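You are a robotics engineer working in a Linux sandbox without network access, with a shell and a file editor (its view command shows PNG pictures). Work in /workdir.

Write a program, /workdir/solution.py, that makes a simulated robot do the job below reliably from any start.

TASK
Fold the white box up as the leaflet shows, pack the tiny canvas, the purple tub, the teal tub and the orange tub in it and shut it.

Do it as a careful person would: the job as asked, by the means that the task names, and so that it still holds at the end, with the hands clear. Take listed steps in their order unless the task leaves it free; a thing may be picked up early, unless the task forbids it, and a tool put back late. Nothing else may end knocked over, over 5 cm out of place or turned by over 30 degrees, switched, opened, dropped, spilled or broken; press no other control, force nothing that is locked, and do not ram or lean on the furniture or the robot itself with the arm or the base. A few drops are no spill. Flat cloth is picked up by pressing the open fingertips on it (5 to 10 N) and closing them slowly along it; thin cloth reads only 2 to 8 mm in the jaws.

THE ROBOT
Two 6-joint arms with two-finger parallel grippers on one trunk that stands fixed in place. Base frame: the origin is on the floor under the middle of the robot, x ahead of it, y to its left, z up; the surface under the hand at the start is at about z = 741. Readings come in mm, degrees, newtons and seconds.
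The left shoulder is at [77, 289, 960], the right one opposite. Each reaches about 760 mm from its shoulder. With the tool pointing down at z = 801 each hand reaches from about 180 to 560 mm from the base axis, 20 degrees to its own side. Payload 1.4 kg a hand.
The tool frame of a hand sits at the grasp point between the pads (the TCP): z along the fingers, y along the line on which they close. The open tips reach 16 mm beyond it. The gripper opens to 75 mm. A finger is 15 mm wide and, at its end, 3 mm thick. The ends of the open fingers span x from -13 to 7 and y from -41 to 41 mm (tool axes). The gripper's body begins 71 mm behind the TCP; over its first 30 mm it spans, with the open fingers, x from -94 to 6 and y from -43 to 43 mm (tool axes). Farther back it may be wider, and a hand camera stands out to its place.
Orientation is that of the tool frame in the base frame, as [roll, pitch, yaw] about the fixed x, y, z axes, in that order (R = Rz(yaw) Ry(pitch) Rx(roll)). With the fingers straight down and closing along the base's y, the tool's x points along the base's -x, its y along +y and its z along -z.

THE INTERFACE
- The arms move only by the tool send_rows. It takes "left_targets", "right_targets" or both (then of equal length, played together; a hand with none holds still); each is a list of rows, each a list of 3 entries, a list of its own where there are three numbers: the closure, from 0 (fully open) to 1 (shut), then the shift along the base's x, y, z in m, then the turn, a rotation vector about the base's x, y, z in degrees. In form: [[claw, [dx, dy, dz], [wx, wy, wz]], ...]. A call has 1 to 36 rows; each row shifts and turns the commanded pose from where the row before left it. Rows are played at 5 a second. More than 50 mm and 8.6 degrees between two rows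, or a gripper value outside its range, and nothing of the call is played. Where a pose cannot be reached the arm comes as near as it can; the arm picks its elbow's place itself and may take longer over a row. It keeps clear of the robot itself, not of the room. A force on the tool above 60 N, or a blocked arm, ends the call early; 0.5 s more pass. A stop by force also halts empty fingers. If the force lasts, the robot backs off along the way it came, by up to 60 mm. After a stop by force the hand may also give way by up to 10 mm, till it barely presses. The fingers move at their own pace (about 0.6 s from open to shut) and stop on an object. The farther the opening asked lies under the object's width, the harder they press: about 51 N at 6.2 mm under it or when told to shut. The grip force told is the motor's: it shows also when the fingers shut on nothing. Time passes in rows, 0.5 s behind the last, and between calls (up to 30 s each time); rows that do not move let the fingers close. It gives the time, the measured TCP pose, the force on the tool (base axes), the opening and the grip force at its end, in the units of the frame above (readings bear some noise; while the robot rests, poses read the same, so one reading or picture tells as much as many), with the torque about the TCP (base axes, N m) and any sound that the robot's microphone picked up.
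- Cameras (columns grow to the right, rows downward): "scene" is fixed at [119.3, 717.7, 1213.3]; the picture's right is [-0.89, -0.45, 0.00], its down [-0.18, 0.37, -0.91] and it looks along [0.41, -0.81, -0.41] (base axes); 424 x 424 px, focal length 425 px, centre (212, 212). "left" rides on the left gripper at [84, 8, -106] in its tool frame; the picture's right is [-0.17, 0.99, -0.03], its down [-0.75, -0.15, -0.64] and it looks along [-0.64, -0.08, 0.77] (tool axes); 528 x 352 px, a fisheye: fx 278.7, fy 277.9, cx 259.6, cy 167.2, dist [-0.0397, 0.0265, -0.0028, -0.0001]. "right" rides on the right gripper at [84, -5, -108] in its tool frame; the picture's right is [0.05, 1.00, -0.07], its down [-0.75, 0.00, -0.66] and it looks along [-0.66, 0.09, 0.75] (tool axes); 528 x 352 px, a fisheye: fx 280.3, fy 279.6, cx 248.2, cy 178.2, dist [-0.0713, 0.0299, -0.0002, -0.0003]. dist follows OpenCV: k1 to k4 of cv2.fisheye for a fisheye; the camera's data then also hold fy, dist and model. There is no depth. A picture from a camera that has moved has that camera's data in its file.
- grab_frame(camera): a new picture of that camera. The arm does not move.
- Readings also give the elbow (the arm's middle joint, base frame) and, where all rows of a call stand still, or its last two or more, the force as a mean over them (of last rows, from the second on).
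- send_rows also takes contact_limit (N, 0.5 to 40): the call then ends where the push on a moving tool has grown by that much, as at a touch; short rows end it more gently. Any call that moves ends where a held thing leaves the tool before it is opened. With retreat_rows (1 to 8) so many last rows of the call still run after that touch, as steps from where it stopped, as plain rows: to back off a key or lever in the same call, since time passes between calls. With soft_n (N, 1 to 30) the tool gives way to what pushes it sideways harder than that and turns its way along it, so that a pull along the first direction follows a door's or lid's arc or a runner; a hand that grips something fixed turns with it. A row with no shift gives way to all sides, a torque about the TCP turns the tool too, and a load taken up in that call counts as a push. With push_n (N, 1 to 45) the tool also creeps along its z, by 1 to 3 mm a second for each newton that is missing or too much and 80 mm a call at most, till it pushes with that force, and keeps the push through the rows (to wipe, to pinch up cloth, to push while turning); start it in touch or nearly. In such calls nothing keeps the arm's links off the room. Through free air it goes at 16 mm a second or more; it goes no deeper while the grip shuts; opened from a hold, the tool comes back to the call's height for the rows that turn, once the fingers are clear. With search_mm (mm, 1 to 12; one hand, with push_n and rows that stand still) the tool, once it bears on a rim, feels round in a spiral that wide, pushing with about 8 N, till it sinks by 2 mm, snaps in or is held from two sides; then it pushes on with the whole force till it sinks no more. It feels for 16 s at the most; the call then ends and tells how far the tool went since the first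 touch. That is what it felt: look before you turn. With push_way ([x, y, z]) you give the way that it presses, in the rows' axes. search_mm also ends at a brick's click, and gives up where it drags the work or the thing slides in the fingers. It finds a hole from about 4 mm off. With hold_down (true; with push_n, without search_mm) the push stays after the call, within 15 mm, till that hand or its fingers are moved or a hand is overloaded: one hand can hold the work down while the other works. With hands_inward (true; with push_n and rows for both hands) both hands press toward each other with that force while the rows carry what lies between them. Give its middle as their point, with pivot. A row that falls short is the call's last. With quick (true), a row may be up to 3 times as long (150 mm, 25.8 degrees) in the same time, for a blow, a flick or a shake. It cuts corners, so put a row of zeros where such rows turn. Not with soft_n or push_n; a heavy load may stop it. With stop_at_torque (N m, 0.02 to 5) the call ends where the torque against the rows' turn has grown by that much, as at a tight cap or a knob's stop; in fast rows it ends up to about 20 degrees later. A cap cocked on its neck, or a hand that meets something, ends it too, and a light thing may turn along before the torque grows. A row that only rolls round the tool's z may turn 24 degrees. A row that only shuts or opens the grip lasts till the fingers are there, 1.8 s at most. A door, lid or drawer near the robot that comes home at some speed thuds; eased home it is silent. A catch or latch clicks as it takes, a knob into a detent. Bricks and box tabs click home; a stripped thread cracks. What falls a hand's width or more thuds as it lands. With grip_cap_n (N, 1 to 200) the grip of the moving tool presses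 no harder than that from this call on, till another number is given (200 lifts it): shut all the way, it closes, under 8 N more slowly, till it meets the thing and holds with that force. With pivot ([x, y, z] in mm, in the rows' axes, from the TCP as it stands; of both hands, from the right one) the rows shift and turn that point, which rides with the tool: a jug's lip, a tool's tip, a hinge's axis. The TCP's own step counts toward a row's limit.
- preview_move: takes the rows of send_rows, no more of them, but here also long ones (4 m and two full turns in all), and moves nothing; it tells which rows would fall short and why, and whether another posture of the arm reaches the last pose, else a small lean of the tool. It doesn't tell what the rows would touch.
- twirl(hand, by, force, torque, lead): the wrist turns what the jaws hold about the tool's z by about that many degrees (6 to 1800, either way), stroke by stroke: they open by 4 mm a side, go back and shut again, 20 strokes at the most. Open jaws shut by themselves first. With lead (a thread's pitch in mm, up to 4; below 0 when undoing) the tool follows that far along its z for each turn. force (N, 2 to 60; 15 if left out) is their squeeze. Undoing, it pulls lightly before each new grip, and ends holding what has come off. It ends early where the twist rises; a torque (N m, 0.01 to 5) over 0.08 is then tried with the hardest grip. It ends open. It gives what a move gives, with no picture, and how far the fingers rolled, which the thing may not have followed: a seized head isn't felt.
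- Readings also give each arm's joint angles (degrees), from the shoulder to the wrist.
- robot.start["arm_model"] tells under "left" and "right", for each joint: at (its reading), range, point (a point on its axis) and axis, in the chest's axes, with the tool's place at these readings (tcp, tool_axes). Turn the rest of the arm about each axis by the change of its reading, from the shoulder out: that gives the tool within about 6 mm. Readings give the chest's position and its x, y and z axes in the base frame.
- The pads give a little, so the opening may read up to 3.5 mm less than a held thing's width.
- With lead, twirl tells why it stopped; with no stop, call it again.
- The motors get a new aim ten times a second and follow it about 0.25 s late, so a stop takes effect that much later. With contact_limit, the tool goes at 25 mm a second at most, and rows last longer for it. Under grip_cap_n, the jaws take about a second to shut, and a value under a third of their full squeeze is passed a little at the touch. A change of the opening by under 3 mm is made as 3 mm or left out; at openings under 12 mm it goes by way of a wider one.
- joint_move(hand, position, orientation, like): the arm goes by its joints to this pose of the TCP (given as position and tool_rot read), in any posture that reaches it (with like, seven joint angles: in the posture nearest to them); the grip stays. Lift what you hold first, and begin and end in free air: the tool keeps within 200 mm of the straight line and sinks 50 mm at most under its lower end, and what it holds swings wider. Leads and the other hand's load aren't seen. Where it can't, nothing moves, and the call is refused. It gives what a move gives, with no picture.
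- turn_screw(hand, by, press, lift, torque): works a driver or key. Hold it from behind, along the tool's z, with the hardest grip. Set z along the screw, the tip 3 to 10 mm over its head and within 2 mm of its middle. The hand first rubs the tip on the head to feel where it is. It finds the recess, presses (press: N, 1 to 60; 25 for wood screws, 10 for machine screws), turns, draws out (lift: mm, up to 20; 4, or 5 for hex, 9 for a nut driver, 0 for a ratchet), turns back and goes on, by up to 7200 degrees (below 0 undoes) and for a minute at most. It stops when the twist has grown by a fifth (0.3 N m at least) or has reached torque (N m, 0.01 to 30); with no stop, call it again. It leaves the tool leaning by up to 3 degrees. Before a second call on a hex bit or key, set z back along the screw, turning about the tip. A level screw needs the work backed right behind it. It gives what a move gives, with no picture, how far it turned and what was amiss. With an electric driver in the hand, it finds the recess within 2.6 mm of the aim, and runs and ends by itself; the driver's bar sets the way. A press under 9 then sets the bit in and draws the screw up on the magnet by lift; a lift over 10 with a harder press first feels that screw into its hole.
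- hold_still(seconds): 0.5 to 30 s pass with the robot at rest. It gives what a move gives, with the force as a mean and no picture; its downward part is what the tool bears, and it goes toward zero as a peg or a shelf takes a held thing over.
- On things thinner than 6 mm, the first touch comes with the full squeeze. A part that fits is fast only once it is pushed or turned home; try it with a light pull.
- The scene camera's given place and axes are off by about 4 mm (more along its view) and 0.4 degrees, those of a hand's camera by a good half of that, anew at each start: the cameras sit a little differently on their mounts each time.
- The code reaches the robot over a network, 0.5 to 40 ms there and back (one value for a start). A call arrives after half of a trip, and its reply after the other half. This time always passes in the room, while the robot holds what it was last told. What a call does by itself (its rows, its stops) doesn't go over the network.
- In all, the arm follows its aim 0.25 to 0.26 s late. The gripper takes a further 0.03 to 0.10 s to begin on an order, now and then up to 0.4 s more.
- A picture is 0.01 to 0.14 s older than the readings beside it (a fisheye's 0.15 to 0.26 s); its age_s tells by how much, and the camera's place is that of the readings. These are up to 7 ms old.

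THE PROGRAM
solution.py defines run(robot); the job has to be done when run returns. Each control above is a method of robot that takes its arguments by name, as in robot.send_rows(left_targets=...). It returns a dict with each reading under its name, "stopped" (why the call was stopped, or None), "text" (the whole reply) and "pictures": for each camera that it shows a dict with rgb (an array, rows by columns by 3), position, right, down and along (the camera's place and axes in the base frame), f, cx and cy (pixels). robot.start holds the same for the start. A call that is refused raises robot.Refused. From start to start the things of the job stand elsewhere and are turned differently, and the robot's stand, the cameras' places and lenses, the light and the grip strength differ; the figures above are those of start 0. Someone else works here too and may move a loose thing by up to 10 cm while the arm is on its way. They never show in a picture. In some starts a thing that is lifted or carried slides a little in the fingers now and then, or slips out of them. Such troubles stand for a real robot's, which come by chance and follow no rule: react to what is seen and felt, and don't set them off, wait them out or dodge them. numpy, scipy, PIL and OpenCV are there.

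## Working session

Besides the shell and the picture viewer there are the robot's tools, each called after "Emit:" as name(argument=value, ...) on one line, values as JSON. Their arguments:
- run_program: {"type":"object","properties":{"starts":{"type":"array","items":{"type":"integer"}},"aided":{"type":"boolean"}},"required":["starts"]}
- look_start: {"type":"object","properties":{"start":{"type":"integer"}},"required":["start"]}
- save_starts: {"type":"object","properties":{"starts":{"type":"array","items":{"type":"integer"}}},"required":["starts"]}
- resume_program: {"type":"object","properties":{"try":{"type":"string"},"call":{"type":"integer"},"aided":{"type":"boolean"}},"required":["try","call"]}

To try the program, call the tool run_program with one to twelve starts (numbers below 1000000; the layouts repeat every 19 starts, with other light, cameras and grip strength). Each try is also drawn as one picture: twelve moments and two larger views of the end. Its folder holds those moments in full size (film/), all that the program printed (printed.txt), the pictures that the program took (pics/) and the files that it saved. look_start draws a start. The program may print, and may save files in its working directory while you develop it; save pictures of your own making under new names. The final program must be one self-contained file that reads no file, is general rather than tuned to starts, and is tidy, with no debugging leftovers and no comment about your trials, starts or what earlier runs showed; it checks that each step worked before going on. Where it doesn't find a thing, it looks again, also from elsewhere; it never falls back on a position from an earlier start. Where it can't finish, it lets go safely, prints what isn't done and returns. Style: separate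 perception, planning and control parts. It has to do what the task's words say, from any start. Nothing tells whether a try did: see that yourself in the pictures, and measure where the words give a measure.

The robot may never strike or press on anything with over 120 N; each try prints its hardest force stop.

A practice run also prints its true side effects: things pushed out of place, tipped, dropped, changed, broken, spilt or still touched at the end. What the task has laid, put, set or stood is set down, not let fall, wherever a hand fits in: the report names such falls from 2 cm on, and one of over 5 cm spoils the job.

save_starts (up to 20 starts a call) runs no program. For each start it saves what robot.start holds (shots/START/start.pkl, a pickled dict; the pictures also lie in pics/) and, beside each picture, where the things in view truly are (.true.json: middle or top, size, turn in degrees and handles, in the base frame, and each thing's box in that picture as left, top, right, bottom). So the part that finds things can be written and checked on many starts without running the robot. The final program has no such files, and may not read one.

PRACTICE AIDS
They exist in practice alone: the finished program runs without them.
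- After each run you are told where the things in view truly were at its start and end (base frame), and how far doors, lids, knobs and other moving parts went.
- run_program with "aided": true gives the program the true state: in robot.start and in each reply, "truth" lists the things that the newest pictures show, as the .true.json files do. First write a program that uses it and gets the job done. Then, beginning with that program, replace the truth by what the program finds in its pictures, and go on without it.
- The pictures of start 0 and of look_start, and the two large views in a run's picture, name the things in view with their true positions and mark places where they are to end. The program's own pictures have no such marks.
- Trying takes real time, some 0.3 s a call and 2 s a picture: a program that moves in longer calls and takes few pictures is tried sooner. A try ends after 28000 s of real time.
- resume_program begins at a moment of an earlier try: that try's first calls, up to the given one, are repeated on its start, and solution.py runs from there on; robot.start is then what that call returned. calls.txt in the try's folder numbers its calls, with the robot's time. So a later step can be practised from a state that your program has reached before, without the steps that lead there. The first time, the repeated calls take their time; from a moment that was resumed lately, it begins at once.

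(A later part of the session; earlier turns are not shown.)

```bash
cd /workdir/src && cat j_job.py
```

```text
# ========================================================================================= the job

CAMERAS = (*HANDS, 'scene')


class Worker:
    """The moves and looks that all steps share."""

    def __init__(self, robot):
        self.robot, self.hands, self.world = robot, Hands(robot), World()
        self.arms, self.calibration, self.work = self.hands.arms, None, None
        self.failures = 0  # of the step in hand

    def view(self, camera):
        return View(camera, self.robot.grab_frame(camera=camera)['pictures'][camera], self.hands)

    def space(self, hand, without=None, **options):
        return Space(self.hands, hand, self.world.obstacles(without), self.world.level, **options)

    def travel(self, hand, goal, rest=1, **options):
        way, room = self.space(hand, **options).way(self.hands.aim(hand), goal)
        if room < -6:
            raise Trouble(f'there is no free way for the {hand} hand')
        self.hands.move(hand, *way, step=45, rest=rest)
        self.hands.hang_free(hand)

    def rest(self, hand):
        goal = rest_pose(self.arms[hand], self.world.level)
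        if norm(goal.p - self.hands.aim(hand).p) > 20:
            self.travel(hand, goal, rest=0)

    def watch(self, hand, target, heading=None, distance=450):
        """Aims a hand's camera at a point, from that hand's own side unless a heading is given."""
        heading = -90 * self.arms[hand].side if heading is None else heading
        self.travel(hand, roomiest(self.space(hand).room, watch_poses(target, heading, distance), 15)[0])

    def survey(self, hand, expected=None, anew=False):
        """Measures the box, as `hand` will meet it. The panels in `expected` have been moved, to about these angles."""
        views, expected = [self.view(camera) for camera in (hand, OTHER[hand], 'scene')], expected or {}
        before, self.world.box = self.world.box, self.world.box.folded(expected)
        found = (not anew and follow_box(views, before, expected)) or search_box(views, self.world.box)
        if not found:
            raise Trouble('the box is not where it was')
        tips = self.hands.pose(hand).p
        slip = found.views[0].p + found.views[0].R @ views[0].R.T @ (tips - views[0].p) - tips
        self.world.box = found.box.moved(found.box.origin - slip * [1, 1, 0], found.box.yaw)
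        return self.world.box

    def hold_down(self, hand, x, y, lean=0.0, gap=0.0):
        """Sets the fingertips on the card and keeps them pressing."""
        box, arm = self.world.box, self.arms[hand]
        hover = tips_at(box.at(x, y, CARD + 6), box.tool(0, lean, -90 * arm.side), gap)
        self.travel(hand, hover)
        self.hands.settle(hand, hover, within=1.5)
        touching = shifted(self.hands.aim(hand), -Z * 6)
        self.hands.move(hand, touching, arm.pressing(touching, -Z * 17), step=5, rest=2)

    def lift_off(self, hand, height=30):
        pose = self.hands.pose(hand)._replace(gap=self.hands.aim(hand).gap)
        self.hands.move(hand, *(shifted(pose, Z * z) for z in (0, 4, 12, height)), grip_cap_n=200)
        self.hands.hang_free(hand)

    def look_from(self, hand, pose):
        """A list with the view from a pose; empty if the hand can't get there."""
        space = self.space(hand)
        way, room = space.way(self.hands.aim(hand), pose) if space.room(pose) > 0 else (None, -1)
        if room < 0:
            return []
        with suppress(Trouble):  # a view from where the hand got to serves as well
            self.hands.move(hand, *way, step=45, rest=2)
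        self.hands.hang_free(hand)
        return [self.view(hand)]

    def look_round(self):
        """Finds the blank, the table and the things, and learns the errors of the arms."""
        views, self.world = [self.view(camera) for camera in CAMERAS], World()
        for x, y, z, heading, lean in ((380, 110, 200, 0, 15), (340, 170, 170, -90, -10), (420, 150, 170, -130, -10),
                                       (400, 200, 110, -20, 35), (380, 330, 190, -20, 15)):
            for hand, arm in self.arms.items():
                place = vec(x, (y + 20 * self.failures) * arm.side, TABLE_LEVEL + z)
                views += self.look_from(hand, Pose(place, tool(heading * arm.side, lean), OPEN))
        self.calibration = Calibration(self.hands, find_blank(views, TABLE_LEVEL))
        self.world.box = self.calibration.learn(views)
        if self.calibration.rests_on(views) < 3:
            raise Trouble('the blank is nowhere to be seen')
        for turn, (hand, arm) in product((-50, 40), self.arms.items()):
            middle = self.world.box.at(*MIDDLE)
            self.rest(OTHER[hand])
            poses = watch_poses(middle, arm.azimuth(middle) - turn * arm.side, 330)
            views += self.look_from(hand, roomiest(self.space(hand).room, poses, 15)[0])
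        views.append(self.view('scene'))
        self.world.box = self.calibration.learn(views)
        if self.calibration.rests_on(views) < 6 or not self.calibration.rests_on(views[-4:]):
            raise Trouble('the blank is not seen clearly')
        self.world.table = Table(views, self.world.box)
        self.work = work_place(self.world.table)
        for name in THINGS:
            place = find_thing(name, views, self.world.table, self.world.box)
            if place:
                self.world.things[name] = place

    def calibrate(self):
        """Refines the arms' errors in the postures that the folding takes."""
        box, views = self.world.box, []
        for hand, arm in self.arms.items():
            self.rest(OTHER[hand])
            for x, y, z, heading, lean, toward in ((0, 150, 70, 0, 35, -90), (40, 120, 85, -90, 35, 0), (-50, 140, 85, -90, 28, 180),
                                                   (0, 130, 50, -90, 0, 0), (-10, 70, 75, 0, 20, 90), (0, 30, 70, 60, 0, 0)):
                place = box.at(x, MIDDLE[1] + y * arm.side, z)
                views += self.look_from(hand, Pose(place, box.tool(heading * arm.side, lean, toward * arm.side), OPEN))
        self.calibration.blanks.append(box)
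        self.world.box = self.calibration.learn(views)


class Carrier(Worker):
    """The steps that move the things and the box about."""

    just_found = None

    def search(self, name):
        """Looks all over the table for a thing, from ever new places."""
        views = []
        for x, y in ((560, 130), (420, 300), (380, 40), (620, 330), (420, 480)):
            for hand, arm in self.arms.items():
                target = vec(x, y * arm.side, self.world.level)
                self.rest(OTHER[hand])
                self.watch(hand, target, arm.azimuth(target), 300)
                views.append(self.view(hand))
            views.append(self.view('scene'))
            place = find_thing(name, views, self.world.table, self.world.box)
            if place:
                self.world.things[name], self.just_found = place, name
                return
        raise Trouble(f'the {name} is nowhere to be seen')

    def spot(self, name, hand):
        """Where a hand's camera sees a thing, near the place that it is thought to have; or None."""
        was, view = self.world.things[name], self.view(hand)
        now, score = match_thing(name, [view], self.world.table, self.world.box, was.p)
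        sight = now.p + Z * SIZES[name][2] - view.p
        away, doubt = unit(sight * [1, 1, 0]), 5 * norm(sight[:2]) / abs(sight[2])  # a flat view tells distance poorly
        return now._replace(p=now.p - away * 0.7 * np.clip((now.p - was.p) @ away, -doubt, doubt)) if score > (0.5 if name == CANVAS else 0.3) else None

    def plan(self, name, goals, holds=HOLDS):
        spaces = {hand: self.space(hand, name, alone=True) for hand in HANDS}
        return plan_carry(spaces, name, self.world.things[name], goals, holds)

    def carry(self, plan):
        """Picks a thing up and sets it down. If it has gone or slips, finds it anew and leaves it at that."""
        _, name, hand, take, put, goal = plan
        hands, things, was = self.hands, self.world.things, self.world.things[name]
        self.rest(OTHER[hand])
        self.travel(hand, backed(take), rest=2, without=name)
        # The white canvas on the white card can't be told from one side; a search just before has seen it from many.
        now, self.just_found = self.spot(name, hand) or (was if name == self.just_found else None), None
        if now is None:
            return self.search(name)
        things[name], shift, turn = now, (now.p - was.p) * [1, 1, 0], wrap(now.yaw - was.yaw, 180) * (name == CANVAS)
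        if norm(shift) > 16 or abs(turn) > 12:
            return
        take = shifted(turned(take, was.p, Z * turn), shift)
        take = next(pose for pose in [take, *between(take, plan.take, 2)] if self.arms[hand].reaches(pose))
        for pose in (backed(take, 35), take):
            hands.approach(hand, pose)
        hands.grip(hand, 0, rest=5, grip_cap_n=18)
        if self.holds(hand):
            load = np.r_[(things[name].p + Z * 18 - take.p) @ take.R, SIZES[name][0] / 2 + 2]
            hands.move(hand, lifted(take)._replace(gap=0), step=12)
            try:
                self.travel(hand, shifted(put, Z * 16)._replace(gap=0), without=name, load=load)
            except Trouble:
                put, goal = take, things[name]
                self.travel(hand, shifted(put, Z * 16)._replace(gap=0), without=name, load=load)
        arrived = self.holds(hand)
        for z in (8, 0) if arrived else ():
            hands.approach(hand, shifted(put, Z * z)._replace(gap=0))
            arrived, things[name] = self.holds(hand), goal
        hands.grip(hand, min(hands.read(hand).gap + 14, OPEN), grip_cap_n=200)
        hands.move(hand, backed(hands.aim(hand), 70), step=25)
        hands.grip(hand, OPEN)
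        now = self.spot(name, hand)
        if now is None and not arrived:
            return self.search(name)
        things[name] = now or goal

    def holds(self, hand):
        return self.hands.read(hand).gap > 12

    def is_parked(self, name, parking):
        place = self.world.things[name]
        obstacles = np.vstack([self.world.obstacles(name), self.work.folded(OPEN_TRAY).points()[::2]])
        spaces = {hand: Space(self.hands, hand, obstacles[obstacles[:, 2] > self.world.level + 8], self.world.level, alone=True) for hand in HANDS}
        return parking.allows(name, place) and plan_carry(spaces, name, place, [self.slot(name, self.work)], HOLDS[:3])

    def slot(self, name, box):
        return Place(box.at(*SLOTS[name], CARD), box.yaw)

    def make_room(self):
        """Brings the things out of the box's way and into easy reach."""
        for name in THINGS:
            if name not in self.world.things:
                self.search(name)
        parking = Parking(self.world, self.work, list(self.arms.values()))
        for _ in range(12):
            waiting = [name for name in THINGS if not self.is_parked(name, parking)]
            if not waiting:
                return
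            plans = [self.plan(name, parking.places(name)) for name in waiting]
            if not any(plans):
                plans = [self.plan(name, parking.places(name, relay=True)) for name in waiting]
            if not any(plans):
                break
            self.carry(min(filter(None, plans), key=lambda plan: plan.cost))
        raise Trouble(f'the {waiting[0]} could not be moved')

    def draw_toward(self, goal):
        """Takes the box by a side wall and draws it toward a place."""
        hands, spaces = self.hands, {hand: self.space(hand, alone=True) for hand in HANDS}
        (hand, wall, take, draw, leave, drawn), _ = roomiest(
            lambda way: min(map(spaces[way.hand].freedom, [backed(way.take[0]), *way.take, *way.draw, way.leave, backed(way.leave)])),
            drawings(self.world.box, goal), 12)
        self.rest(OTHER[hand])
        self.travel(hand, backed(take[0], 35))
        hands.approach(hand, take[0])
        extra = hands.aim(hand).p - take[0].p
        hands.move(hand, *(shifted(pose, extra) for pose in take), step=8, rest=2, grip_cap_n=200)
        hands.move(hand, *draw, step=15, rest=1)
        hands.settle(hand, draw[-1], within=2)
        hands.move(hand, leave, step=8, rest=1)
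        hands.move(hand, backed(leave, 35))
        hands.grip(hand, OPEN)
        self.world.box = drawn
        self.watch(OTHER[hand], drawn.origin)
        self.survey(hand, {} if drawn.is_locked() else {wall: drawn.angles[wall]})

    def misplacement(self):
        box = self.world.box
        return norm(box.origin - self.work.origin) + 2.5 * abs(wrap(box.yaw - self.work.yaw))

    def draw_box(self, within=24):
        """Draws the box to its work place."""
        for attempt in range(6):
            if self.misplacement() < within + 4 * attempt:
                return
            self.draw_toward(self.work)
        raise Trouble('the box could not be drawn to its work place')

    def take_stock(self):
        """Looks the box over from both sides, and draws it back if the work has shifted it."""
        for _ in range(2):
            for hand in HANDS:
                self.watch(hand, self.world.box.at(*MIDDLE))
            self.survey('left')
            if self.misplacement() < 22:
                return
            self.draw_box(16)

    def is_packed(self, name):
        x, y, _ = self.world.box.local(foot_outline(name, self.world.things[name])).T
        return abs(x).max() < 77 and -75 < y.min() and y.max() < 64

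    def check_contents(self):
        """Looks into the box from above, and finds anew any tub that isn't there."""
        box = self.world.box
        self.rest('right')
        self.travel('left', Pose(box.at(0, 60, 150), box.tool(-90, -10), OPEN), rest=2)
        places = {name: self.spot(name, 'left') for name in LID_TINTS}
        for name, place in places.items():
            if place is None:
                self.search(name)

    def pack(self):
        self.take_stock()
        for _ in range(12):
            if all(map(self.is_packed, THINGS)):
                self.check_contents()
            name = next((name for name in THINGS if not self.is_packed(name)), None)
            if name is None:
                return
            plan = (self.plan(name, [self.slot(name, self.world.box)])
                    or self.plan(name, Parking(self.world, self.world.box, list(self.arms.values())).places(name)))
            if plan is None:
                break
            self.carry(plan)
        raise Trouble(f'the {name} could not be put into the box')


class Folder(Carrier):
    """The steps that fold the card."""

    tried = ()
    forces = FORCES[0]

    def adapt_forces(self, steps):
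        self.forces = FORCES[np.clip(FORCES.index(self.forces) + steps, 0, len(FORCES) - 1)]

    def opening(self, name):
        angles = self.world.box.angles
        return angles[name] + (angles['inner'] if name == 'top' else 0)

    def land(self, astride, flat, tilt=0.0):
< truncated lines 304-411 >
... >= FLAT or snag(width) < 0:
                return
            x = min(box.origin[0] - width + vec(-12, 24), key=lambda x: abs(x - self.work.origin[0]))
            self.draw_toward(box.moved((x, *self.work.origin[1:]), self.work.yaw))

    def fold_first_side(self):
        """Folds up whichever side wall is easiest to get at where the blank lies, as a handle."""
        box = self.world.box
        stance = self.stance([name for name in SIDES if box.angles[name] > FLAT] or SIDES, HANDS)
        self.rest(stance.hand)
        self.watch(OTHER[stance.hand], box.hinge(stance.name)[0])
        self.crease(stance, 145, 7 + Astride(self.space(stance.hand, stance.name), box, stance, 19).most_lean() / 3)

    def fold_sides(self):
        self.bare_edge('near side')
        for name in reversed(SIDES):
            if self.opening(name) < 60:
                self.watch('right', self.world.box.origin)
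                self.crease(self.stance([name], ['left']), 145, 60)
        self.take_stock()
        self.hold_down('right', 0, -165, 25)
        for name in SIDES:
            self.press_side(name)
        self.lift_off('right')

    def fold_ear(self, name, hand, goal, enough):
        """Takes an ear by its upper edge and swings it far in, so that it comes to rest square to its wall."""
        hands, arm, wall = self.hands, self.arms[hand], PANELS[name].parent
        for more in (0, 5, 9, 9, None):
            box = self.world.box
            start = box.angles[name]
            if start >= enough:
                return
            if more is None:
                raise Trouble(f'the {name} does not stay folded in')
            angles = [angle for angle in np.linspace(start, goal + more, 30) if arm.reaches(ear_pose(arm, box, name, 0, {name: angle}, angle), 2)]
            angles = list(dropwhile(lambda angle: not arm.reaches(ear_pose(arm, box, name, 0, {}, angle), 3), angles))
            if not angles:
                raise Trouble(f'the {name} is out of reach')
            around = ear_pose(arm, box, name, 50, {}, angles[0])
            self.travel(hand, arm.raised(around, 30))
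            hands.approach(hand, around)
            hands.grip(hand, 0, rest=3, grip_cap_n=200)
            held = 0.2 < hands.read(hand).gap < 6
            if held:
                hands.move(hand, *(ear_pose(arm, box, name, 0, {name: angle, wall: 89}, angle) for angle in angles[::-2][::-1]), rest=8)
                hands.move(hand, *(ear_pose(arm, box, name, 0, {name: angle, wall: 89}) for angle in np.linspace(angles[-1], 97, 5)))
            hands.grip(hand, 30)
            hands.rise(hand, 35)
            hands.grip(hand, OPEN)
            self.survey(hand, {wall: 86, name: 87 if held else start})

    def fold_back_ears(self):
        self.take_stock()
        self.hold_down('left', 0, 140, gap=70)
        for name in ('far back ear', 'near back ear'):
            self.fold_ear(name, 'right', 165, 85)
        self.lift_off('left')

    def fold_front_ears(self):
        self.take_stock()
        self.hold_down('right', 0, -165, 25)
        self.crease(stances(['top'], ['left'])[0], 46, 9)
        for name in ('far front ear', 'near front ear'):
            self.fold_ear(name, 'left', 158, 80)
        self.lift_off('right')

    def push_along(self, hand, x, stations, bias, other=None):
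        """Leads a fingertip through stations over the front wall (left hand) or the back wall (right hand).

        `bias` is what has to be added to the soft arm's aim; it is kept up to date.
        """
        box, arm = self.world.box, self.arms[hand]
        for station in stations:
            goal, tip = at_station(box, arm.side, x, station)
            aim = arm.pressing(shifted(goal, bias), box.R @ vec(0, *station[5:]), goal.p + goal.R @ tip + bias)
            self.hands.move_both({hand: [aim], **({OTHER[hand]: [other]} if other else {})}, step=10, rest=1)
            pose = self.hands.pose(hand)
            bias[:] = np.clip(bias + 0.6 * (goal.p - pose.p + (goal.R - pose.R) @ tip), -8, 8)
            if self.hands.force(hand)[2] > 25:
                raise Trouble('the card has jammed')

    def roll_front(self):
        """Pushes the front wall up by its hem, and rolls that over the ears."""
        self.crease(stances(['top'], ['left'])[0], 46, 6)
        hands, box = self.hands, self.survey('left')
        wall = box.angles['front']
        y, z = beyond_wall(1, wall * (wall > FLAT), self.opening('top'), 50)
        outside, under = (tips_at(box.at(HEM_X, y + ahead, max(z - 11, 5)), box.tool(0, 40, -90), 0) for ahead in (20, 0))
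        self.travel('left', shifted(outside, Z * 8))
        hands.approach('left', outside)
        hands.move('left', shifted(hands.aim('left'), under.p - outside.p), step=8)
        self.world.box = box.folded(SPRUNG)
        self.push_along('left', HEM_X, [station for station in ROLLING if station[0] > wall - FLAT], np.zeros(3))

    def roll_front_again(self):
        """Rolls a front wall that has sprung half-way back."""
        poses = [astride_front(self.world.box, *station) for station in ROLLING_AGAIN]
        self.travel('left', backed(poses[0], 60))
        self.hands.move('left', *poses, step=6, turn=4)

    def lock_front(self):
        """Pinches the hem against the wall, and presses on the rim till the tabs click into their slots."""
        hands, box = self.hands, self.world.box

        def pinch(height, lean, gap):
            return with_tip(box.at(HEM_X, 77.5, height), box.tool(0, lean, 180), gap)

        lean = next((lean for lean in (25, 22, 19) if self.arms['left'].reaches(pinch(28, lean, 13), 3)), 16)
        hands.move('left', pinch(30, 0, 13), pinch(26, lean, 13), step=8, rest=1)
        for _ in range(3):
            for squeeze in (10, 18, 28, 40):  # the tabs have to scrape over the floor
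                if hands.read('left').gap > 7.5:
                    hands.grip('left', 0, rest=5, grip_cap_n=squeeze)
            for height in (10, 3, -3, -9, -15):  # a light grip lets them find their slots
                if hands.clicks < 2 and hands.force('left')[2] < 40:
                    hands.move('left', pinch(height, lean, 0), step=4, rest=2, grip_cap_n=7)
            hands.move('left', pinch(26, lean, 0), step=8)
            if hands.clicks >= 2:
                break
        hands.grip('left', 40, grip_cap_n=200)
        hands.rise('left', 65)

    def fold_front(self):
        if not self.failures:
            self.hands.clicks = 0
        if self.hands.clicks < 2:
            self.take_stock()
            self.hold_down('right', -10, -38, 15)
            if self.world.box.angles['front'] < 30:
                self.roll_front()
            else:
                self.roll_front_again()
            self.lock_front()
            self.lift_off('right')
        if self.hands.clicks < 2:
            raise Trouble('the tabs of the front wall did not click home')
        self.world.box = self.world.box.folded(LOCKED)

    def fold_lid_flaps(self):
        self.take_stock()
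        self.watch('left', self.world.box.at(0, -210, 0))
        self.crease(stances(['flap'], ['right'])[0], 117, 50)
        self.take_stock()
        self.bare_edge('near wing')
        for name in WINGS:
            self.watch('left', self.world.box.at(0, -210, 0))
            self.crease(self.stance([name], ['right']), 165, 85)

    def raise_back(self):
        """Folds the back wall up by one of the lid's wings, with the left hand holding the tray."""
        self.take_stock()
        hands, box, (left, right) = self.hands, self.world.box, self.arms.values()
        holding = tips_at(box.at(-60, 77.4, 30), box.tool(0, 22, 180), 30)
        self.travel('left', shifted(holding, Z * 35))
        hands.approach('left', holding)
        hands.grip('left', 0, rest=2, grip_cap_n=30)
        holding = shifted(hands.aim('left'), -Z * 4)
        around = wing_pose(box, box.angles['back'], box.angles['lid'])._replace(gap=40)
        self.travel('right', backed(around, 55))
        hands.approach('right', around)
        hands.grip('right', 0, rest=3, grip_cap_n=200)
        for back, lid, force in RAISING:
            push, crease = box.R @ vec(0, sin(back), cos(back) - 0.3) * force, box.folded({'back': back}).on('back', (-83, -131.7, 0))
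            hands.move_both({'left': [left.pressing(holding, -push * [1, 1, 0])], 'right': [right.pressing(wing_pose(box, back, lid), push, crease)]},
                            step=10, turn=4, rest=10 * (back > 90))
        hands.grip('right', 40)
        hands.move('right', backed(hands.aim('right'), 55))
        hands.grip('right', OPEN)
        hands.grip('left', 30)
        hands.rise('left', 45)
        self.watch('left', box.origin)
        if self.survey('right', {'back': 33, 'lid': -2}).lid_slope() < 12:
            raise Trouble('the back wall does not stay raised')

    def reach_under_lid(self):
        box = self.world.box
        _, y, z = box.local(box.folded({'back': min(box.angles['back'], 35), 'lid': min(box.angles['lid'], 0)}).on('lid', (0, -284, 0)))
        outside, under = (tips_at(box.at(0, y + ahead, max(0.75 * z - 15, 6)), box.tool(0, 48, 90), 0) for ahead in (-35, 25))
        self.travel('right', outside)
        self.hands.move('right', under)

    def shove_back(self):
        """Pushes the box back by its front wall, if it has slid that way."""
        box = self.world.box
        if (slid := self.work.local(box.origin)[1]) > 40:
            outside, pushing = (tips_at(box.at(0, y, 25), box.tool(-90, 15), OPEN) for y in (100, 86 - slid))
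            self.travel('left', shifted(outside, Z * 50))
            self.hands.move('left', outside, pushing, shifted(pushing, box.R @ vec(0, 40, 40)), step=12)
            self.world.box = box.moved(box.at(0, -slid, 0), box.yaw)

    def swing_lid(self, bias):
        """The right hand swings the lid over the tray, while the left one backs the box."""
        self.watch('right', self.work.at(*MIDDLE))
        self.shove_back()
        self.travel('left', in_front(self.world.box, 110, 55))
        self.hands.approach('left', in_front(self.survey('left'), 84, 42))
        self.reach_under_lid()
        self.push_along('right', 0, SWINGING, bias)

    def lid_lag(self, station, flap, bias):
        """Takes the left hand back and the right one to a station, and measures how far the lid is behind it."""
        clear_of_rim = shifted(self.hands.aim('left'), self.world.box.R @ vec(0, 6, 12))
        self.hands.move('left', clear_of_rim, in_front(self.world.box, 110, 74), in_front(self.world.box, 128, 56), step=12)
        self.push_along('right', 0, [station], bias)
        expected = {'back': 89, 'lid': station[1] - 2}
        self.world.box = self.world.box.folded({**expected, **dict.fromkeys(WINGS, 89), 'flap': flap})
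        return sum(station[:2]) - self.survey('left', expected).lid_slope()

    def tuck_flap(self, bias):
        """Lowers the lid while the left hand bends its flap in. Gives how far the lid then lags the right hand."""
        lag = np.clip(self.lid_lag(TUCKING[0], 58, bias), -4, 10)
        hands, box = self.hands, self.world.box
        hands.move('left', at_flap(box, 55, 25), at_flap(box, 85), step=10, rest=1)
        hands.approach('left', at_flap(box, 105))
        extra = hands.aim('left').p - at_flap(box, 105).p
        for station, guide in zip(ahead_by(lag, TUCKING), GUIDING):
            self.push_along('right', 0, [station], bias, shifted(in_front(box, *guide), extra))
            extra += 0.6 * np.clip(box.at(0, *guide) - tip_of(hands.pose('left')), -5, 5)
        return self.lid_lag(TUCKING[-1], 90, bias)

    def shut(self):
        """Swings the lid over, tucks its flap in, presses it down and sees that it stays."""
        hands, bias = self.hands, np.zeros(3)
        self.swing_lid(bias)
        for _ in range(3):
            lag = self.tuck_flap(bias)
            if lag < 8:
                break
        else:
            self.push_along('right', 0, [TUCKING[0], *reversed(SWINGING[-4:])], bias)
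            raise Trouble('the flap does not go in')
        self.push_along('right', 0, ahead_by(np.clip(lag, 0, 5), CLOSING), bias)
        hands.move('right', hands.aim('right'), rest=25)
        hands.grip('right', OPEN)
        self.lift_off('right', 90)
        self.world.box = self.world.box.folded(dict.fromkeys(NAMES[1:], 90.0))
        for hand in HANDS:
            self.watch(hand, self.world.box.origin, distance=380)
        if not shows_shut([self.view(hand) for hand in HANDS], self.world.box):
            raise Trouble('the lid does not stay shut')


class Job(Folder):
    """The steps in their order, each tried again after a mishap."""

    TRIES = 6

    def steps(self):
        return [self.look_round, self.make_room, self.fold_first_side, self.draw_box, self.calibrate, self.fold_sides, self.fold_back_ears,
                self.fold_front_ears, self.fold_front, self.fold_lid_flaps, self.raise_back, self.pack, self.shut]

    def let_go(self):
        """Ends all pressing and holding, and backs the hands off the work."""
        hands = self.hands
        for hand, arm in self.arms.items():
            pose = hands.pose(hand)._replace(gap=hands.aim(hand).gap)
            with suppress(Trouble):
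                hands.move(hand, pose, step=8)
            with suppress(Trouble):
                hands.grip(hand, min(hands.read(hand).gap + 25, OPEN), grip_cap_n=200)
                if pose.p[2] < TABLE_LEVEL + 130:
                    out = backed(hands.aim(hand), 60)
                    hands.move(hand, out if arm.reaches(out) else arm.raised(hands.aim(hand), 60), step=12)
                hands.hang_free(hand)

    def give_up(self):
        self.let_go()
        for hand in HANDS:
            with suppress(Trouble):
                self.hands.rise(hand, max(TABLE_LEVEL + 160 - self.hands.aim(hand).p[2], 0))

    def recover(self):
        """Lets go and looks the box over, from other places after each failure."""
        self.let_go()
        if self.work:
            for hand, arm in self.arms.items():
                self.watch(hand, self.world.box.at(*MIDDLE), (20 * (self.failures % 4) - 110) * arm.side)
            self.survey('left', anew=True)

    def attempt(self, step):
        """Whether a step could be done."""
        for failures in range(self.TRIES):
            self.failures = failures
            try:
                if failures:
                    self.recover()
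                step()
                return True
            except Trouble as trouble:
                print(f'{title(step)}: {trouble}')
        return False


def title(step):
    return step.__name__.replace('_', ' ')


def run(robot):
    job = Job(robot)
    steps = job.steps()
    while steps and job.attempt(steps[0]):
        del steps[0]
    if steps:
        job.give_up()
        print('Not done:', ', '.join(map(title, steps)))
    else:
        print('The box is folded, packed and shut.')
```

```bash
cd /workdir/src && sed -n 300,415p j_job.py
```

```text
        angles = self.world.box.angles
        return angles[name] + (angles['inner'] if name == 'top' else 0)

    def land(self, astride, flat, tilt=0.0):
        """Sets the pinning tip down, and aims deeper if the soft arm does not press hard enough."""
        hands, hand = self.hands, astride.stance.hand
        hands.approach(hand, shifted(astride.landing(flat, 0, tilt), Z * 6))
        touching = shifted(hands.aim(hand), -Z * (7 + astride.stance.slant / 10))
        hands.move(hand, touching, astride.landing(flat, astride.force, tilt), step=5, rest=1)
        missing = astride.force - hands.force(hand)[2]
        if missing > 3:
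            astride.pin[2] -= min(missing / 3.5, 4)
            hands.move(hand, astride.landing(flat, astride.force, tilt), rest=1)

    def catch(self, space, stance, inset, tilt):
        """Closes the jaws on a flat panel's cut edge, and gives their hold. It is the outer tip that should slide."""
        hands, hand, width = self.hands, stance.hand, WIDTHS[stance.name]
        for _ in range(5):
            forces = self.forces
            astride = Astride(space, self.world.box, stance, inset + forces.slide, forces.pin)
            self.land(astride, True, tilt)
            landed = hands.pose(hand)
            for harder in (0, 5):
                hands.move(hand, astride.catching(tilt, 8 - forces.slide), step=2, rest=5, grip_cap_n=forces.catch + harder)
                closed = hands.pose(hand)
                if closed.gap < landed.gap - 6.5:
                    break
            slid = landed.gap - closed.gap
            outer_slid = (tip_of(landed) - tip_of(closed)) @ astride.outward + slid / 2
            self.adapt_forces(1 if slid > 15.5 else -1 if slid < 4 else 0)
            if slid > 4 and closed.gap > width + inset - 0.5 and outer_slid > slid / 4.5:
                hold = Astride(space, self.world.box, stance, max(closed.gap - width, inset), forces.pin)
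                hold.pin += Z * (astride.pin - hold.pin) - astride.outward * np.clip(outer_slid - 10, 0, 5)
                return hold
            tilt += -1 if outer_slid > 16 else 0.6  # puts more of the load on the tip that has slid too far
            self.lift_off(hand, 12)
            self.survey(hand)
        raise Trouble(f'the edge of the {stance.name} could not be caught')

    def crease(self, stance, goal, enough):
        """Folds a panel one-handed, toward `goal` degrees, till it rests at `enough`."""
        name, hand, width = stance.name, stance.hand, WIDTHS[stance.name]
        hands, space, moving = self.hands, self.space(hand, name), 'inner' if name == 'top' else name
        origin = self.world.box.origin
        for attempt in range(8):
            angle = self.opening(name)
            if angle >= enough * (1 - attempt / 150):
                return
            if norm(self.world.box.origin - origin) > 65:
                raise Trouble('the box has slid away under the hand')
            flat = angle < FLAT
            inset = -3.0 * (name == 'top') if flat else min(width + 3, 70 - width * cos(angle))
            if attempt == 0:
                self.travel(hand, shifted(Astride(space, self.world.box, stance, inset).landing(flat), Z * 12))
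                self.survey(hand)
            if flat:
                astride = self.catch(space, stance, inset, (-1.5, -0.3, -2.7)[attempt % 3])
                reached = 40 if name == 'top' else max(astride.most_lean([width]), 40)
                over, back = astride.pry(reached)
            else:
                astride = Astride(space, self.world.box, stance, inset)
                self.land(astride, False)
                over, back, reached = astride.stroke(angle, goal, np.interp(angle, (65, 80), (25, 33)))
            with suppress(Trouble):  # the look below tells what a move that ended early has done
                hands.move(hand, over[0], *over, turn=2.5, rest=10 if reached > 150 else 1, grip_cap_n=self.forces.hold)
            hands.move(hand, *back, turn=4, grip_cap_n=200)
            if hand in hands.unsure:
                hands.rise(hand, 15)
            self.survey(hand, {moving: springs_back_to(reached - 8)})
        raise Trouble(f'the {name} does not stay folded')

    def press_side(self, name):
        """Presses a side wall so far over that it comes to rest upright; any farther, and its ears are bent back."""
        hands, arm, side = self.hands, self.arms['left'], PANELS[name].outward[0]
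        for goal in (152, 157, 161, 165):
            box = self.world.box
            if box.angles[name] >= 85:
                return

            def pushing(angle, force):
                return arm.pressing(side_pose(box, name, angle), box.R @ vec(-side * sin(angle), 0, cos(angle)) * 3 - Z * force)

            outside = shifted(side_pose(box, name, np.clip(box.angles[name] - 15, 10, 50)), box.R[:, 0] * side * 12)
            self.travel('left', arm.raised(outside, 35))
            hands.approach('left', outside)
            hands.move('left', *(pushing(angle, 0) for angle in np.linspace(65, goal, 10)), rest=1)
            force, inward, uphill = 0.0, -side * box.R[:, 0], 0.0
            while force < 30 and (missing := goal - side_angle(box, hands.pose('left')) + max(force - 12, 0) / 3) > 1:
                force += np.clip(missing / 3, 1.5, 4)
                uphill += np.clip((tip_of(side_pose(box, name, goal)) - tip_of(hands.pose('left'))) @ inward - 2, 0, 4)  # if the tips slide down
                hands.move('left', shifted(pushing(goal, force), inward * uphill), rest=1)
            hands.grip('left', 0, rest=8)
            hands.move('left', *(side_pose(box, name, angle) for angle in np.linspace(goal, 65, 11)), step=8)
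            hands.rise('left', 45)
            hands.grip('left', OPEN)
            self.survey('left', {name: 88, name.replace('side', 'front ear'): -10, name.replace('side', 'back ear'): -10})
        if self.world.box.angles[name] < 82:
            raise Trouble(f'the {name} does not stay upright')

    def stance(self, names, hands):
        """The best stance for one of some panels; after a failure, rather a new one."""
        spaces = {(name, hand): self.space(hand, name, alone=True) for name, hand in product(names, hands)}
        best = max(stances(names, hands), key=lambda stance: ease(spaces[stance[:2]], self.world, stance) - 15 * self.tried.count(stance))
        self.tried += (best,)
        return best

    def bare_edge(self, name):
        """Shifts the box if the table's edge lies just beyond that of a flat panel on its near side."""
        for _ in range(3):
            box = self.world.box
            width = ledge(self.world.table, box, name)
            if box.angles[name] >= FLAT or snag(width) < 0:
                return
            x = min(box.origin[0] - width + vec(-12, 24), key=lambda x: abs(x - self.work.origin[0]))
            self.draw_toward(box.moved((x, *self.work.origin[1:]), self.work.yaw))
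```

```bash
cd /workdir/src && cat i_folds.py
```

```text
# ================================================================================ planning: folding

PIN_FORCE = 20.0
EASED = 13.0  # the pin's force on the way back, when the arm's lag adds to it
# For ever more slippery card: the force of the pin, those of the jaws as they catch and hold a panel's cut edge,
# and how far the pin may slide meanwhile.
Forces = namedtuple('Forces', 'pin catch hold slide')
FORCES = [Forces(PIN_FORCE, 24, 12, 0), Forces(26, 18, 12, 6), Forces(30, 16, 10, 6)]
# A panel that one hand folds alone, that hand, which way it faces along the crease, where on the crease,
# and how far it slants along the crease, for reach.
Stance = namedtuple('Stance', 'name hand facing along slant')
ALONG = {'far side': (0, 45, -45), 'near side': (0, 45, -45), 'top': (-35,), 'far wing': (16,), 'near wing': (-16,), 'flap': (0,)}


class Astride:
    """One fingertip pins the card down, `inset` behind a crease, while the other finger takes the panel up and over."""

    def __init__(self, space, box, stance, inset, force=PIN_FORCE):
        self.space, self.inset, self.stance, self.width, self.force = space, inset, stance, WIDTHS[stance.name], force
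        crease, axis = box.hinge(stance.name)
        self.outward = unit(np.cross(Z, axis))
        self.pin = vec(*(crease + axis * stance.along - self.outward * (inset + FINGER_END))[:2], box.origin[2] + CARD)

    def pose(self, lean, gap, force=0.0, share=0.0, squeeze=0.0, back=0.0):
        """The hand rolled about its pinning tip; `share` of its force bears on the other tip."""
        azimuth, across = atan2(self.outward[1], self.outward[0]), self.outward * cos(lean) + Z * sin(lean)
        R = tool(azimuth + self.stance.facing, lean, azimuth) @ rot_y(-self.stance.slant)
        corner = R @ vec(min(self.stance.slant, 6.5), 0, TIP_REACH)
        pose = Pose(self.pin + across * (FINGER_END + gap / 2 - back) - corner, R, gap - squeeze)
        return self.space.arm.pressing(pose, -Z * force, self.pin + across * gap * share) if force else pose

    def landing(self, flat, force=0.0, tilt=0.0):
        """Both fingertips down, well to either side of a panel that lies flat: as they close, the hand levels itself."""
        return self.pose(tilt, self.width + self.inset + 16, force, 0.5, back=7) if flat else self.pose(0, OPEN, force)

    def catching(self, tilt, squeeze):
        return self.pose(tilt, self.width + self.inset, self.force, 0.5, squeeze)

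    def leaving(self, gap):
        return [self.pose(3, gap, EASED), self.pose(3, gap, 1), shifted(self.pose(3, gap), Z * 11)]

    def polar(self, angle, radius):
        """The distance and elevation, from the pin, of a point on the panel's outer face."""
        out = self.inset + FINGER_END + radius * cos(angle) + CARD / 2 * sin(angle)
        up = radius * sin(angle) - CARD / 2 * (1 + cos(angle))
        return np.hypot(out, up), atan2(up, out)

    def pry(self, top):
        """The ways up and back down for a panel that lies flat, held by its cut edge alone."""
        gap, leans = self.width + self.inset, np.linspace(0, top, 7)
        forces = np.interp(leans, (22, 40), (self.force, PIN_FORCE))  # a leaning wrist that trails too far counts as blocked
        return ([self.pose(lean, gap - self.inset * (1 - cos(lean)), force, squeeze=8) for lean, force in zip(leans, forces)],
                [self.pose(top, gap + 8, EASED), self.pose(top * 0.6, gap + 10, EASED), *self.leaving(gap + 10)])

    def most_lean(self, gaps=(30, OPEN)):
        def is_free(lean, gap):
            pose, pressing = self.pose(lean, gap), self.pose(lean, gap, PIN_FORCE)
            off_stop = self.space.arm.joints(pose.p, pose.R)[3] < 85  # the wrist's stop goes by its true angle, not by its reading
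            return off_stop and min(self.space.freedom(pose), self.space.freedom(pressing)) > 20 and self.space.clearance(pose) > 0

        return next((lean for lean in range(56, 28, -4) if all(is_free(lean, gap) for gap in gaps)), 28)

    def stroke(self, start, goal, force):
        """The ways over and back for a panel that stands open, and the angle that it gets to."""
        most_lean = self.most_lean()
        height = self.polar(start, self.width)[0] * sin(self.polar(start, self.width)[1])
        over, reached, lean, gap = [], start, 0.0, 70.0
        for angle in np.arange(start, min(goal, 150), 6.0):
            distance, elevation = self.polar(angle, self.width)
            depth = min(height - np.clip((angle - max(start, 50)) / 3.5, 0, np.clip(height - 10, 0, 9)), distance)
            roll = max(elevation - np.degrees(np.arcsin(depth / distance)), min(angle - 86, 24))
            if (roll > most_lean and angle < most_lean + 50) or angle > 90 + min(roll, most_lean):
                break  # the edge would stick on the pad, or has left it
            reached, lean = angle, min(roll, most_lean)
            gap = distance * cos(elevation - lean) - FINGER_END
            over.append(self.pose(lean, gap, PIN_FORCE, squeeze=np.clip((60 + lean - angle) / 4, 0, 5)))
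        if 84 + lean < reached < goal:  # the panel lies along the finger, whose tip now pushes it on
            radius = (self.inset + FINGER_END) * sin(max(lean, 8))
            for angle in np.linspace(reached, goal, 5)[1:]:
                distance, lean = self.polar(angle, radius)
                reached, gap = angle, distance - FINGER_END
                over.append(self.pose(lean, gap, force, (angle - 90) / 230))
        back = np.linspace((max(lean, 30), min(gap + 4, OPEN)), (20, OPEN), 6)
        return over, [self.pose(*step, EASED) for step in back] + self.leaving(OPEN), reached


def stances(names, hands):
    return [Stance(name, hand, 90 * (PANELS[name].outward[0] or 1) * (1 if hand == 'right' else -1), along, slant)
            for name, hand, slant in product(names, hands, (0, 12, 24)) for along in ALONG[name]]


def ease(space, world, stance):
    """How well a stance suits: it leaves room, lets the hand roll far and is plain."""
    prying, stroking = (Astride(space, world.box, stance, inset) for inset in (0, 19))
    poses = [shifted(prying.landing(True, 0, -4), Z * 10), prying.pose(40, 60), prying.pose(40, 60, PIN_FORCE), *prying.leaving(62),
             shifted(stroking.landing(False), Z * 70)]
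    room = min(world.table.inside(prying.pin) - 10, *map(space.fit, poses))
    if world.box.angles[stance.name] < FLAT:
        room = min(room, 5 - snag(ledge(world.table, world.box, stance.name, stance.along)) * 3)
    return 0.5 * min(room, 40) + 5 * min(room, 10) + 1.5 * min(stroking.most_lean(), 48) - 0.4 * stance.slant - 0.05 * abs(stance.along)


def springs_back_to(angle):
    return 0.58 * (angle - 12)


def side_pose(box, name, angle):
    """Shut fingertips on the outer face of a side wall."""
    side = PANELS[name].outward[0]
    point = box.at(side * (86 + 42 * cos(angle) + 4 * sin(angle)), 25, CARD / 2 + 42 * sin(angle) - cos(angle))
    return tips_at(point, box.tool(-90, 8, 0), 0)


def side_angle(box, pose):
    """How far a side wall is folded under shut fingertips."""
    x, _, z = box.local(tip_of(pose))
    return atan2(z - CARD, abs(x) + FINGER_END - 86)


def ear_pose(arm, box, name, gap, angles, least=0.0):
    """The fingers on either side of an ear's upper edge, turned as if it stood at `least` degrees or more."""
    side, end = np.sign(PANELS[name].pivot[:2])
    box = box.folded(angles)
    R = box.tool(side * end * (max(box.angles[name], least) - 90))
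    return arm.raised(Pose(box.on(name, (side * 136.8, end * 110, CARD / 2)), R, gap), 0)


def wing_pose(box, back, lid):
    """The fingers shut on the near wing, close to the lid's crease."""
    at = box.folded({'back': back, 'lid': lid}).on('near wing', (-105, -180, CARD / 2))
    return Pose(at, box.R @ rot_x(-back - lid) @ tool(90, 30), 0)


def in_front(box, y, z):
    """The left hand's open fingertips, pointing at the box from the front."""
    return with_tip(box.at(0, y, z), box.tool(-90, 52), 60)


def at_flap(box, angle, off=4):
    _, y, z = box.local(box.folded({'flap': angle}).on('flap', (0, -304, 0)))
    return in_front(box, y + off, z - 4)


def beyond_wall(end, wall, panel, radius):
    """The y and z of a fingertip on the panel that follows the front wall (`end` 1) or the back wall (-1)."""
    slope, top = wall + panel, 4.6 * (end > 0)
    return vec(end * (79.7 + 52 * cos(wall) + top * cos(wall + 12) + radius * cos(slope) + 2 * sin(slope)),
               CARD / 2 + 52 * sin(wall) + top * sin(wall + 12) + radius * sin(slope) - cos(slope))


def at_station(box, end, x, station):
    """The pose of the hand at one of the stations below, and its leading fingertip in the tool's axes."""
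    wall, panel, radius, lean, gap = station[:5]
    R, tip = box.tool(0, lean, -90 * end), vec(0, -end * (gap + FINGER_END) / 2, TIP_REACH)
    return Pose(box.at(x, *beyond_wall(end, wall, panel, radius)) - R @ tip, R, gap), tip


def astride_front(box, y, z, lean, gap):
    """One fingertip on the outer face of the front wall, the other one over its hem."""
    R = box.tool(0, lean, -90)
    return with_tip(box.at(HEM_X, y, z) - R[:, 1] * (gap + FINGER_END) / 2, R, gap)


def ahead_by(lag, stations):
    return [(wall, panel + lag, *rest) for wall, panel, *rest in stations]


# The angles of the back wall and the lid while a wing leads them, and the force on the crease between them.
RAISING = [(25, -12, 1.5), (50, -25, 3), (72, -38, 4.5), (92, -52, 6), (70, -30, 2.5), (45, -5, 0), (24, 16, -1.5), (33, 0, 0)]
# Stations of a fingertip that pushes a wall up and the panel beyond it over: their two angles, the tip's
# distance from the crease, the tool's lean, the fingers' gap, and the push along the box's y and z.
ROLLING = [(3, 55, 31, 40, 0, -2, 0.5), (25, 52, 33, 40, 0, -1.5, 0.3), (50, 52, 33, 35, 0, -1.7, 0),
           (72, 52, 33, 25, 30, -1.5, -0.8), (88, 52, 33, 15, 55, -1.3, -1.3), (90, 60, 33, 5, 55, -1.3, -2.5),
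           (90, 68, 33, 0, 55, -1, -3), (90, 77, 33, 0, 55, -0.5, -3), (90, 88, 33, 0, 55, -0.3, -3.5),
           (90, 100, 33, 0, 50, 0, -3.5), (90, 112, 33, 0, 45, 0.3, -3.5), (90, 125, 33, 0, 36, 0.5, -4),
           (90, 140, 33, 0, 26, 0.5, -3)]
# For a front wall that has sprung half-way back: the y and z of the fingertip that backs it, the lean and the gap.
ROLLING_AGAIN = [(120, 20, 42, 75), (108, 28, 42, 75), (96, 37, 42, 75), (82, 40, 46, 72), (82, 40, 46, 48), (82, 40, 26, 38),
                 (82, 38, 0, 28), (84, 32, 0, 26)]
HEM_X = -52.0  # where along the front wall the hand works
# A fingertip does not slide toward a crease: the lid is bent first, and then taken anew close to the back wall.
SWINGING = [(45, 8, 122, 48, 0, 0.4, 0.3), (60, 18, 124, 48, 0, 0.5, 0.1), (75, 30, 126, 48, 0, 0.6, -0.1),
            (88, 44, 128, 48, 0, 0.6, -0.5), (65, 30, 128, 48, 0, 0, 0), (40, 15, 125, 48, 0, 0, 0), (30, 5, 90, 48, 0, 0, 0),
            (38, 10, 55, 48, 40, 0, 0), (60, 26, 53, 45, 56, 1, 0), (80, 40, 50, 45, 56, 1.3, -1), (90, 50, 47, 45, 54, 1.5, -2)]
# From here on the lower fingertip backs the back wall.
TUCKING = [(90, 58, 46, 45, 54, 1.2, -2), (90, 66, 46, 39, 53, 2, -2.5), (90, 73, 46, 33, 52, 2, -2.5),
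           (90, 79, 46, 28, 51, 2, -3), (90, 84, 46, 24, 50, 2, -3)]
GUIDING = [(63, 100), (65, 79), (66, 64), (69, 62)]  # the y and z of the left fingertips on the flap meanwhile
CLOSING = [(90, 88, 46, 21, 49, 1, -4), (90, 90, 46, 19, 48, 1, -5)]
```

```bash
cd /workdir/src && cat h_layout.py && grep -n "def follow_box" -A48 e_sight.py
```

```text
# ==================================================================== planning: places and carrying

MIDDLE = vec(0, -65, 0)  # of the flat blank
# Round the box at its work place: the room that the hands need, and where the things go inside it.
WORK_ZONE = ConvexHull([(-200, -410), (80, -410), (170, -275), (170, 100), (90, 300), (-200, 300)]).equations
SLOTS = dict(zip(THINGS, [(26, -29), (32, 32), (-32, 32), (-44, -28)]))
OPEN_TRAY = {**dict.fromkeys(NAMES[1:], 90.0), 'back': 35.0, 'lid': -3.0, 'flap': 60.0}
# Ways to hold a thing, by growing reach: the tool's lean, and how far the fingertips go past the thing's middle.
HOLDS = [(0, 0), (12, 2), (24, 4), (36, 6), (45, 6), (50, 4), (53, -2)]
Carry = namedtuple('Carry', 'cost name hand take put goal')
Drawing = namedtuple('Drawing', 'hand wall take draw leave box')


def ledge(table, box, name, along=0.0):
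    """How much table there is beyond the cut edge of a panel that lies flat."""
    crease, axis = box.hinge(name)
    return table.inside(crease + axis * along + np.cross(Z, axis) * WIDTHS[name])


def snag(width):
    """Above 0 for a ledge on which a finger would catch the table's edge instead of the card's."""
    return 10 - abs(width - 6)


def work_place(table):
    """Where the box is best folded: in easy reach of both hands, on the table and clear of the leaflet."""
    def cost(box):
        widths = [ledge(table, box, name) for name in ('near side', 'near wing')]
        leaflet = distance_to(table.taken)[footprint(box)].min() if table.taken.any() else 100
        return 0.4 * abs(box.origin[0] - 380) + max(0, 75 - leaflet) + sum(max(0, snag(width) + 8, -2 * (width + 26)) for width in widths)

    return min((Box((x, 65, table.level), 0) for x in range(370, 396, 5)), key=cost)


def part_way(box, goal, part):
    yaw = box.yaw + wrap(goal.yaw - box.yaw) * part
    return box.moved(box.at(*MIDDLE) * (1 - part) + goal.at(*MIDDLE) * part - rot_z(yaw) @ MIDDLE, yaw)


def at_wall(box, wall, y, R, gap=0.0, roll=0.0):
    """The fingers round a side wall's upper edge, rolled outward for a low wall, the outer one close to the card."""
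    side, M = PANELS[wall].outward[0], rot(-roll * box.hinge(wall)[1])
    pose = Pose(box.on(wall, (side * 136, y, CARD / 2)) - M @ box.R[:, 0] * side * max(gap / 2 - 12, 0), M @ R, gap)
    return shifted(pose, -pose.R[:, 2] * max(tips_at(box.at(0, 0, 4), pose.R, gap).p[2] - pose.p[2], 0))


def drawings(box, goal):
    """Ways to take a side wall by its upper edge and draw the box toward a goal."""
    walls = [name for name in SIDES if box.angles[name] > 12]
    for part, (rolled, out), lean, y, wall, hand, heading in product(
            (1, 0.6, 0.3), ((48, 32), (33, 32), (48, 16), (33, 16), (33, 0)), (0, 20), (-20, -50, 30), walls, HANDS, (-90, 90)):
        def holding(box, angle, *shape):
            return at_wall(box.folded({wall: angle}), wall, y, box.tool(heading, lean), *shape)

        angle, boxes = box.angles[wall], [part_way(box, goal, part * share) for share in np.linspace(0, 1, 5)]
        roll, drawn = np.clip(rolled - angle, 0, 30), boxes[-1].folded({wall: max(angle, 48)})
        take = [holding(box, angle, gap, roll) for gap in (56, 24, 0)]
        out = np.clip(85 - drawn.angles[wall], 0, out)
        kick = 0.65 * max(80 - drawn.angles[wall] - out, 0) * drawn.R @ PANELS[wall].outward  # of a wall that springs back when let go
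        draw = [holding(box, 89) for box in boxes[:-1]] + [shifted(holding(drawn, 89 - out, 0, out), kick)]
        yield Drawing(hand, wall, take, [shifted(pose, Z * 2) for pose in draw], holding(drawn, drawn.angles[wall], 56, out), drawn)


def grips(arm, name, place, hold):
    """Poses that hold a thing at a place, the likeliest first. The canvas turns a little to suit the fingers."""
    lean, past = hold
    if name == CANVAS:
        ahead = arm.azimuth(place.p) + wrap(place.yaw - arm.azimuth(place.p), 180)
        headings, height, gap = [ahead + turn for turn in (0, 180, 8, -8, 16, -16)], 5, OPEN
    else:
        headings, height, gap = [arm.azimuth(place.p) + turn for turn in sorted(range(-105, 106, 15), key=abs)], 8, 64
    poses = [tips_at(place.p + vec(cos(heading) * past, sin(heading) * past, height), tool(heading, lean), gap) for heading in headings]
    return [pose for pose in poses if arm.reaches(pose)]


def backed(pose, distance=55.0):
    """The pose from which the fingers go straight in."""
    return shifted(pose, unit(Z * 0.3 - pose.R[:, 2]) * distance)


def lifted(pose):
    return shifted(pose, vec(*-pose.R[:2, 2] * 8, 18))


def plan_carry(spaces, name, place, goals, holds=HOLDS):
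    """The easiest way to bring a thing to one of the goals, which come in the order of preference; or None."""
    plans = []
    for (hand, space), hold in product(spaces.items(), holds):
        if any(plan.cost < hold[0] * 0.1 for plan in plans):
            continue
        take, room = roomiest(lambda pose: min(space.fit(backed(pose, d)) for d in (0, 25, 55)), grips(space.arm, name, place, hold), 6)
        for goal in goals if room > -4 else []:
            if norm((goal.p - space.arm.base)[:2]) > 520 + 4 * hold[0]:
                continue
            puts = [pose._replace(gap=SIZES[name][1] + 14) for pose in grips(space.arm, name, goal, hold)
                    if name != CANVAS or abs(pose.R[:, 1] @ rot_z(goal.yaw)[:, 0]) < 0.01]
            put, more = roomiest(lambda pose: min(space.fit(shifted(pose, Z * z)) for z in (0, 25, 80)), puts, 4)
            if more > -2:
                detour = norm(goal.p - place.p) - norm(goals[0].p - place.p)
                plans.append(Carry(hold[0] * 0.1 + detour * 0.02 + max(0, 6 - room) + max(0, 4 - more), name, hand, take, put, goal))
                break
    return min(plans, key=lambda plan: plan.cost, default=None)


class Parking:
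    """Where things can wait while the box is drawn to its work place and folded there."""

    def __init__(self, world, work, arms):
        self.world, self.work, self.arms = world, work, arms
        swept = np.any([footprint(part_way(world.box, work, part)) for part in np.linspace(0, 1, 9)], 0)
        zone = (work.local(ground_at(0))[..., :2] @ WORK_ZONE[:, :2].T + WORK_ZONE[:, 2]).max(-1)
        self.clear = np.minimum(distance_to(swept) - 12, zone).astype(np.float32)

    def allows(self, name, place, spare=0.0):
        return sample(self.clear, cell_of(foot_outline(name, place))).min() > spare

    def places(self, name, relay=False):
        """Free places that a hand reaches with little lean, the nearest first; for a relay, that both hands reach."""
        table, things = self.world.table, self.world.things
        free = (distance_to(~table.bare) > 50) & (distance_to(table.taken) > 80) & (abs(GROUND[..., 1] + 130) < 410)
        points = ground_at(table.level)[::3, ::3][free[::3, ::3]]
        distances = np.array([norm((points - arm.base)[:, :2]) for arm in self.arms])
        easy = (distances.max(0) < 560 if relay else distances.min(0) < 565) & (points[:, 0] > 290)
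        for other in things.keys() - {name}:
            easy &= norm(points - things[other].p) > 42 + (SIZES[name][0] + SIZES[other][0]) / 2
        places = [Place(p, self.arms[k].azimuth(p)) for p, k in zip(points[easy], distances.argmin(0)[easy])]
        return sorted((place for place in places if relay or self.allows(name, place, 8)), key=lambda place: norm(place.p - things[name].p))
205:def follow_box(views, box, expected):
206-    """Finds the box after some panels have been moved toward the expected angles, whether they followed or not."""
207-    ends = {name: sorted((angle, box.angles[name])) + vec(-12, 18) for name, angle in expected.items()}
208-    return track(views, box.folded(expected), {name: np.clip(ends[name], *TRAVEL[name]) for name in expected})
209-
210-
211-def search_box(views, box):
212-    """Finds a box that may have slid and turned, and whose panels may all have moved."""
213-    shifts = product(range(-90, 91, 45), range(-90, 91, 45), (-11, 0, 11))
214-    box, _ = max((slide(views, box.moved(box.origin + vec(x, y, 0), box.yaw + yaw)) for x, y, yaw in shifts), key=lambda pair: pair[1])
215-    return track(views, box, {name: TRAVEL[name] for name in box.free()})
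216-
217-
218-CELL = 4.0
219-TABLE_LEVEL = 741.0  # about; the cameras tell the true height
220-GROUND = np.stack(np.meshgrid(np.arange(60, 900, CELL), np.arange(-760, 700, CELL), indexing='ij'), -1)
221-
222-
223-def ground_at(z):
224-    return np.dstack([GROUND, np.full(GROUND.shape[:2], z)])
225-
226-
227-def cell_of(points):
228-    """The column and row in the table's map."""
229-    return ((points[..., :2] - GROUND[0, 0]) / CELL)[..., ::-1]
230-
231-
232-def footprint(box):
233-    mask = np.zeros(GROUND.shape[:2], np.uint8)
234-    for name, panel in PANELS.items():
235-        cv2.fillPoly(mask, [np.round(cell_of(box.on(name, panel.outline))).astype(np.int32)], 1)
236-    return mask > 0
237-
238-
239-def distance_to(mask):
240-    return ndimage.distance_transform_edt(~mask) * CELL
241-
242-
243-def tint(colours):
244-    """A colour without its brightness: red and blue against green, as logarithms."""
245-    logs = np.log(colours + 6.0)
246-    return logs[..., ::2] - logs[..., 1:2]
247-
248-
249-def from_above(view, z):
250-    """The picture laid onto the table's map, and which cells it shows."""
251-    points = ground_at(z)
252-    return sample(view.smooth, view.project(points)), view.sees(points)
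253-
```

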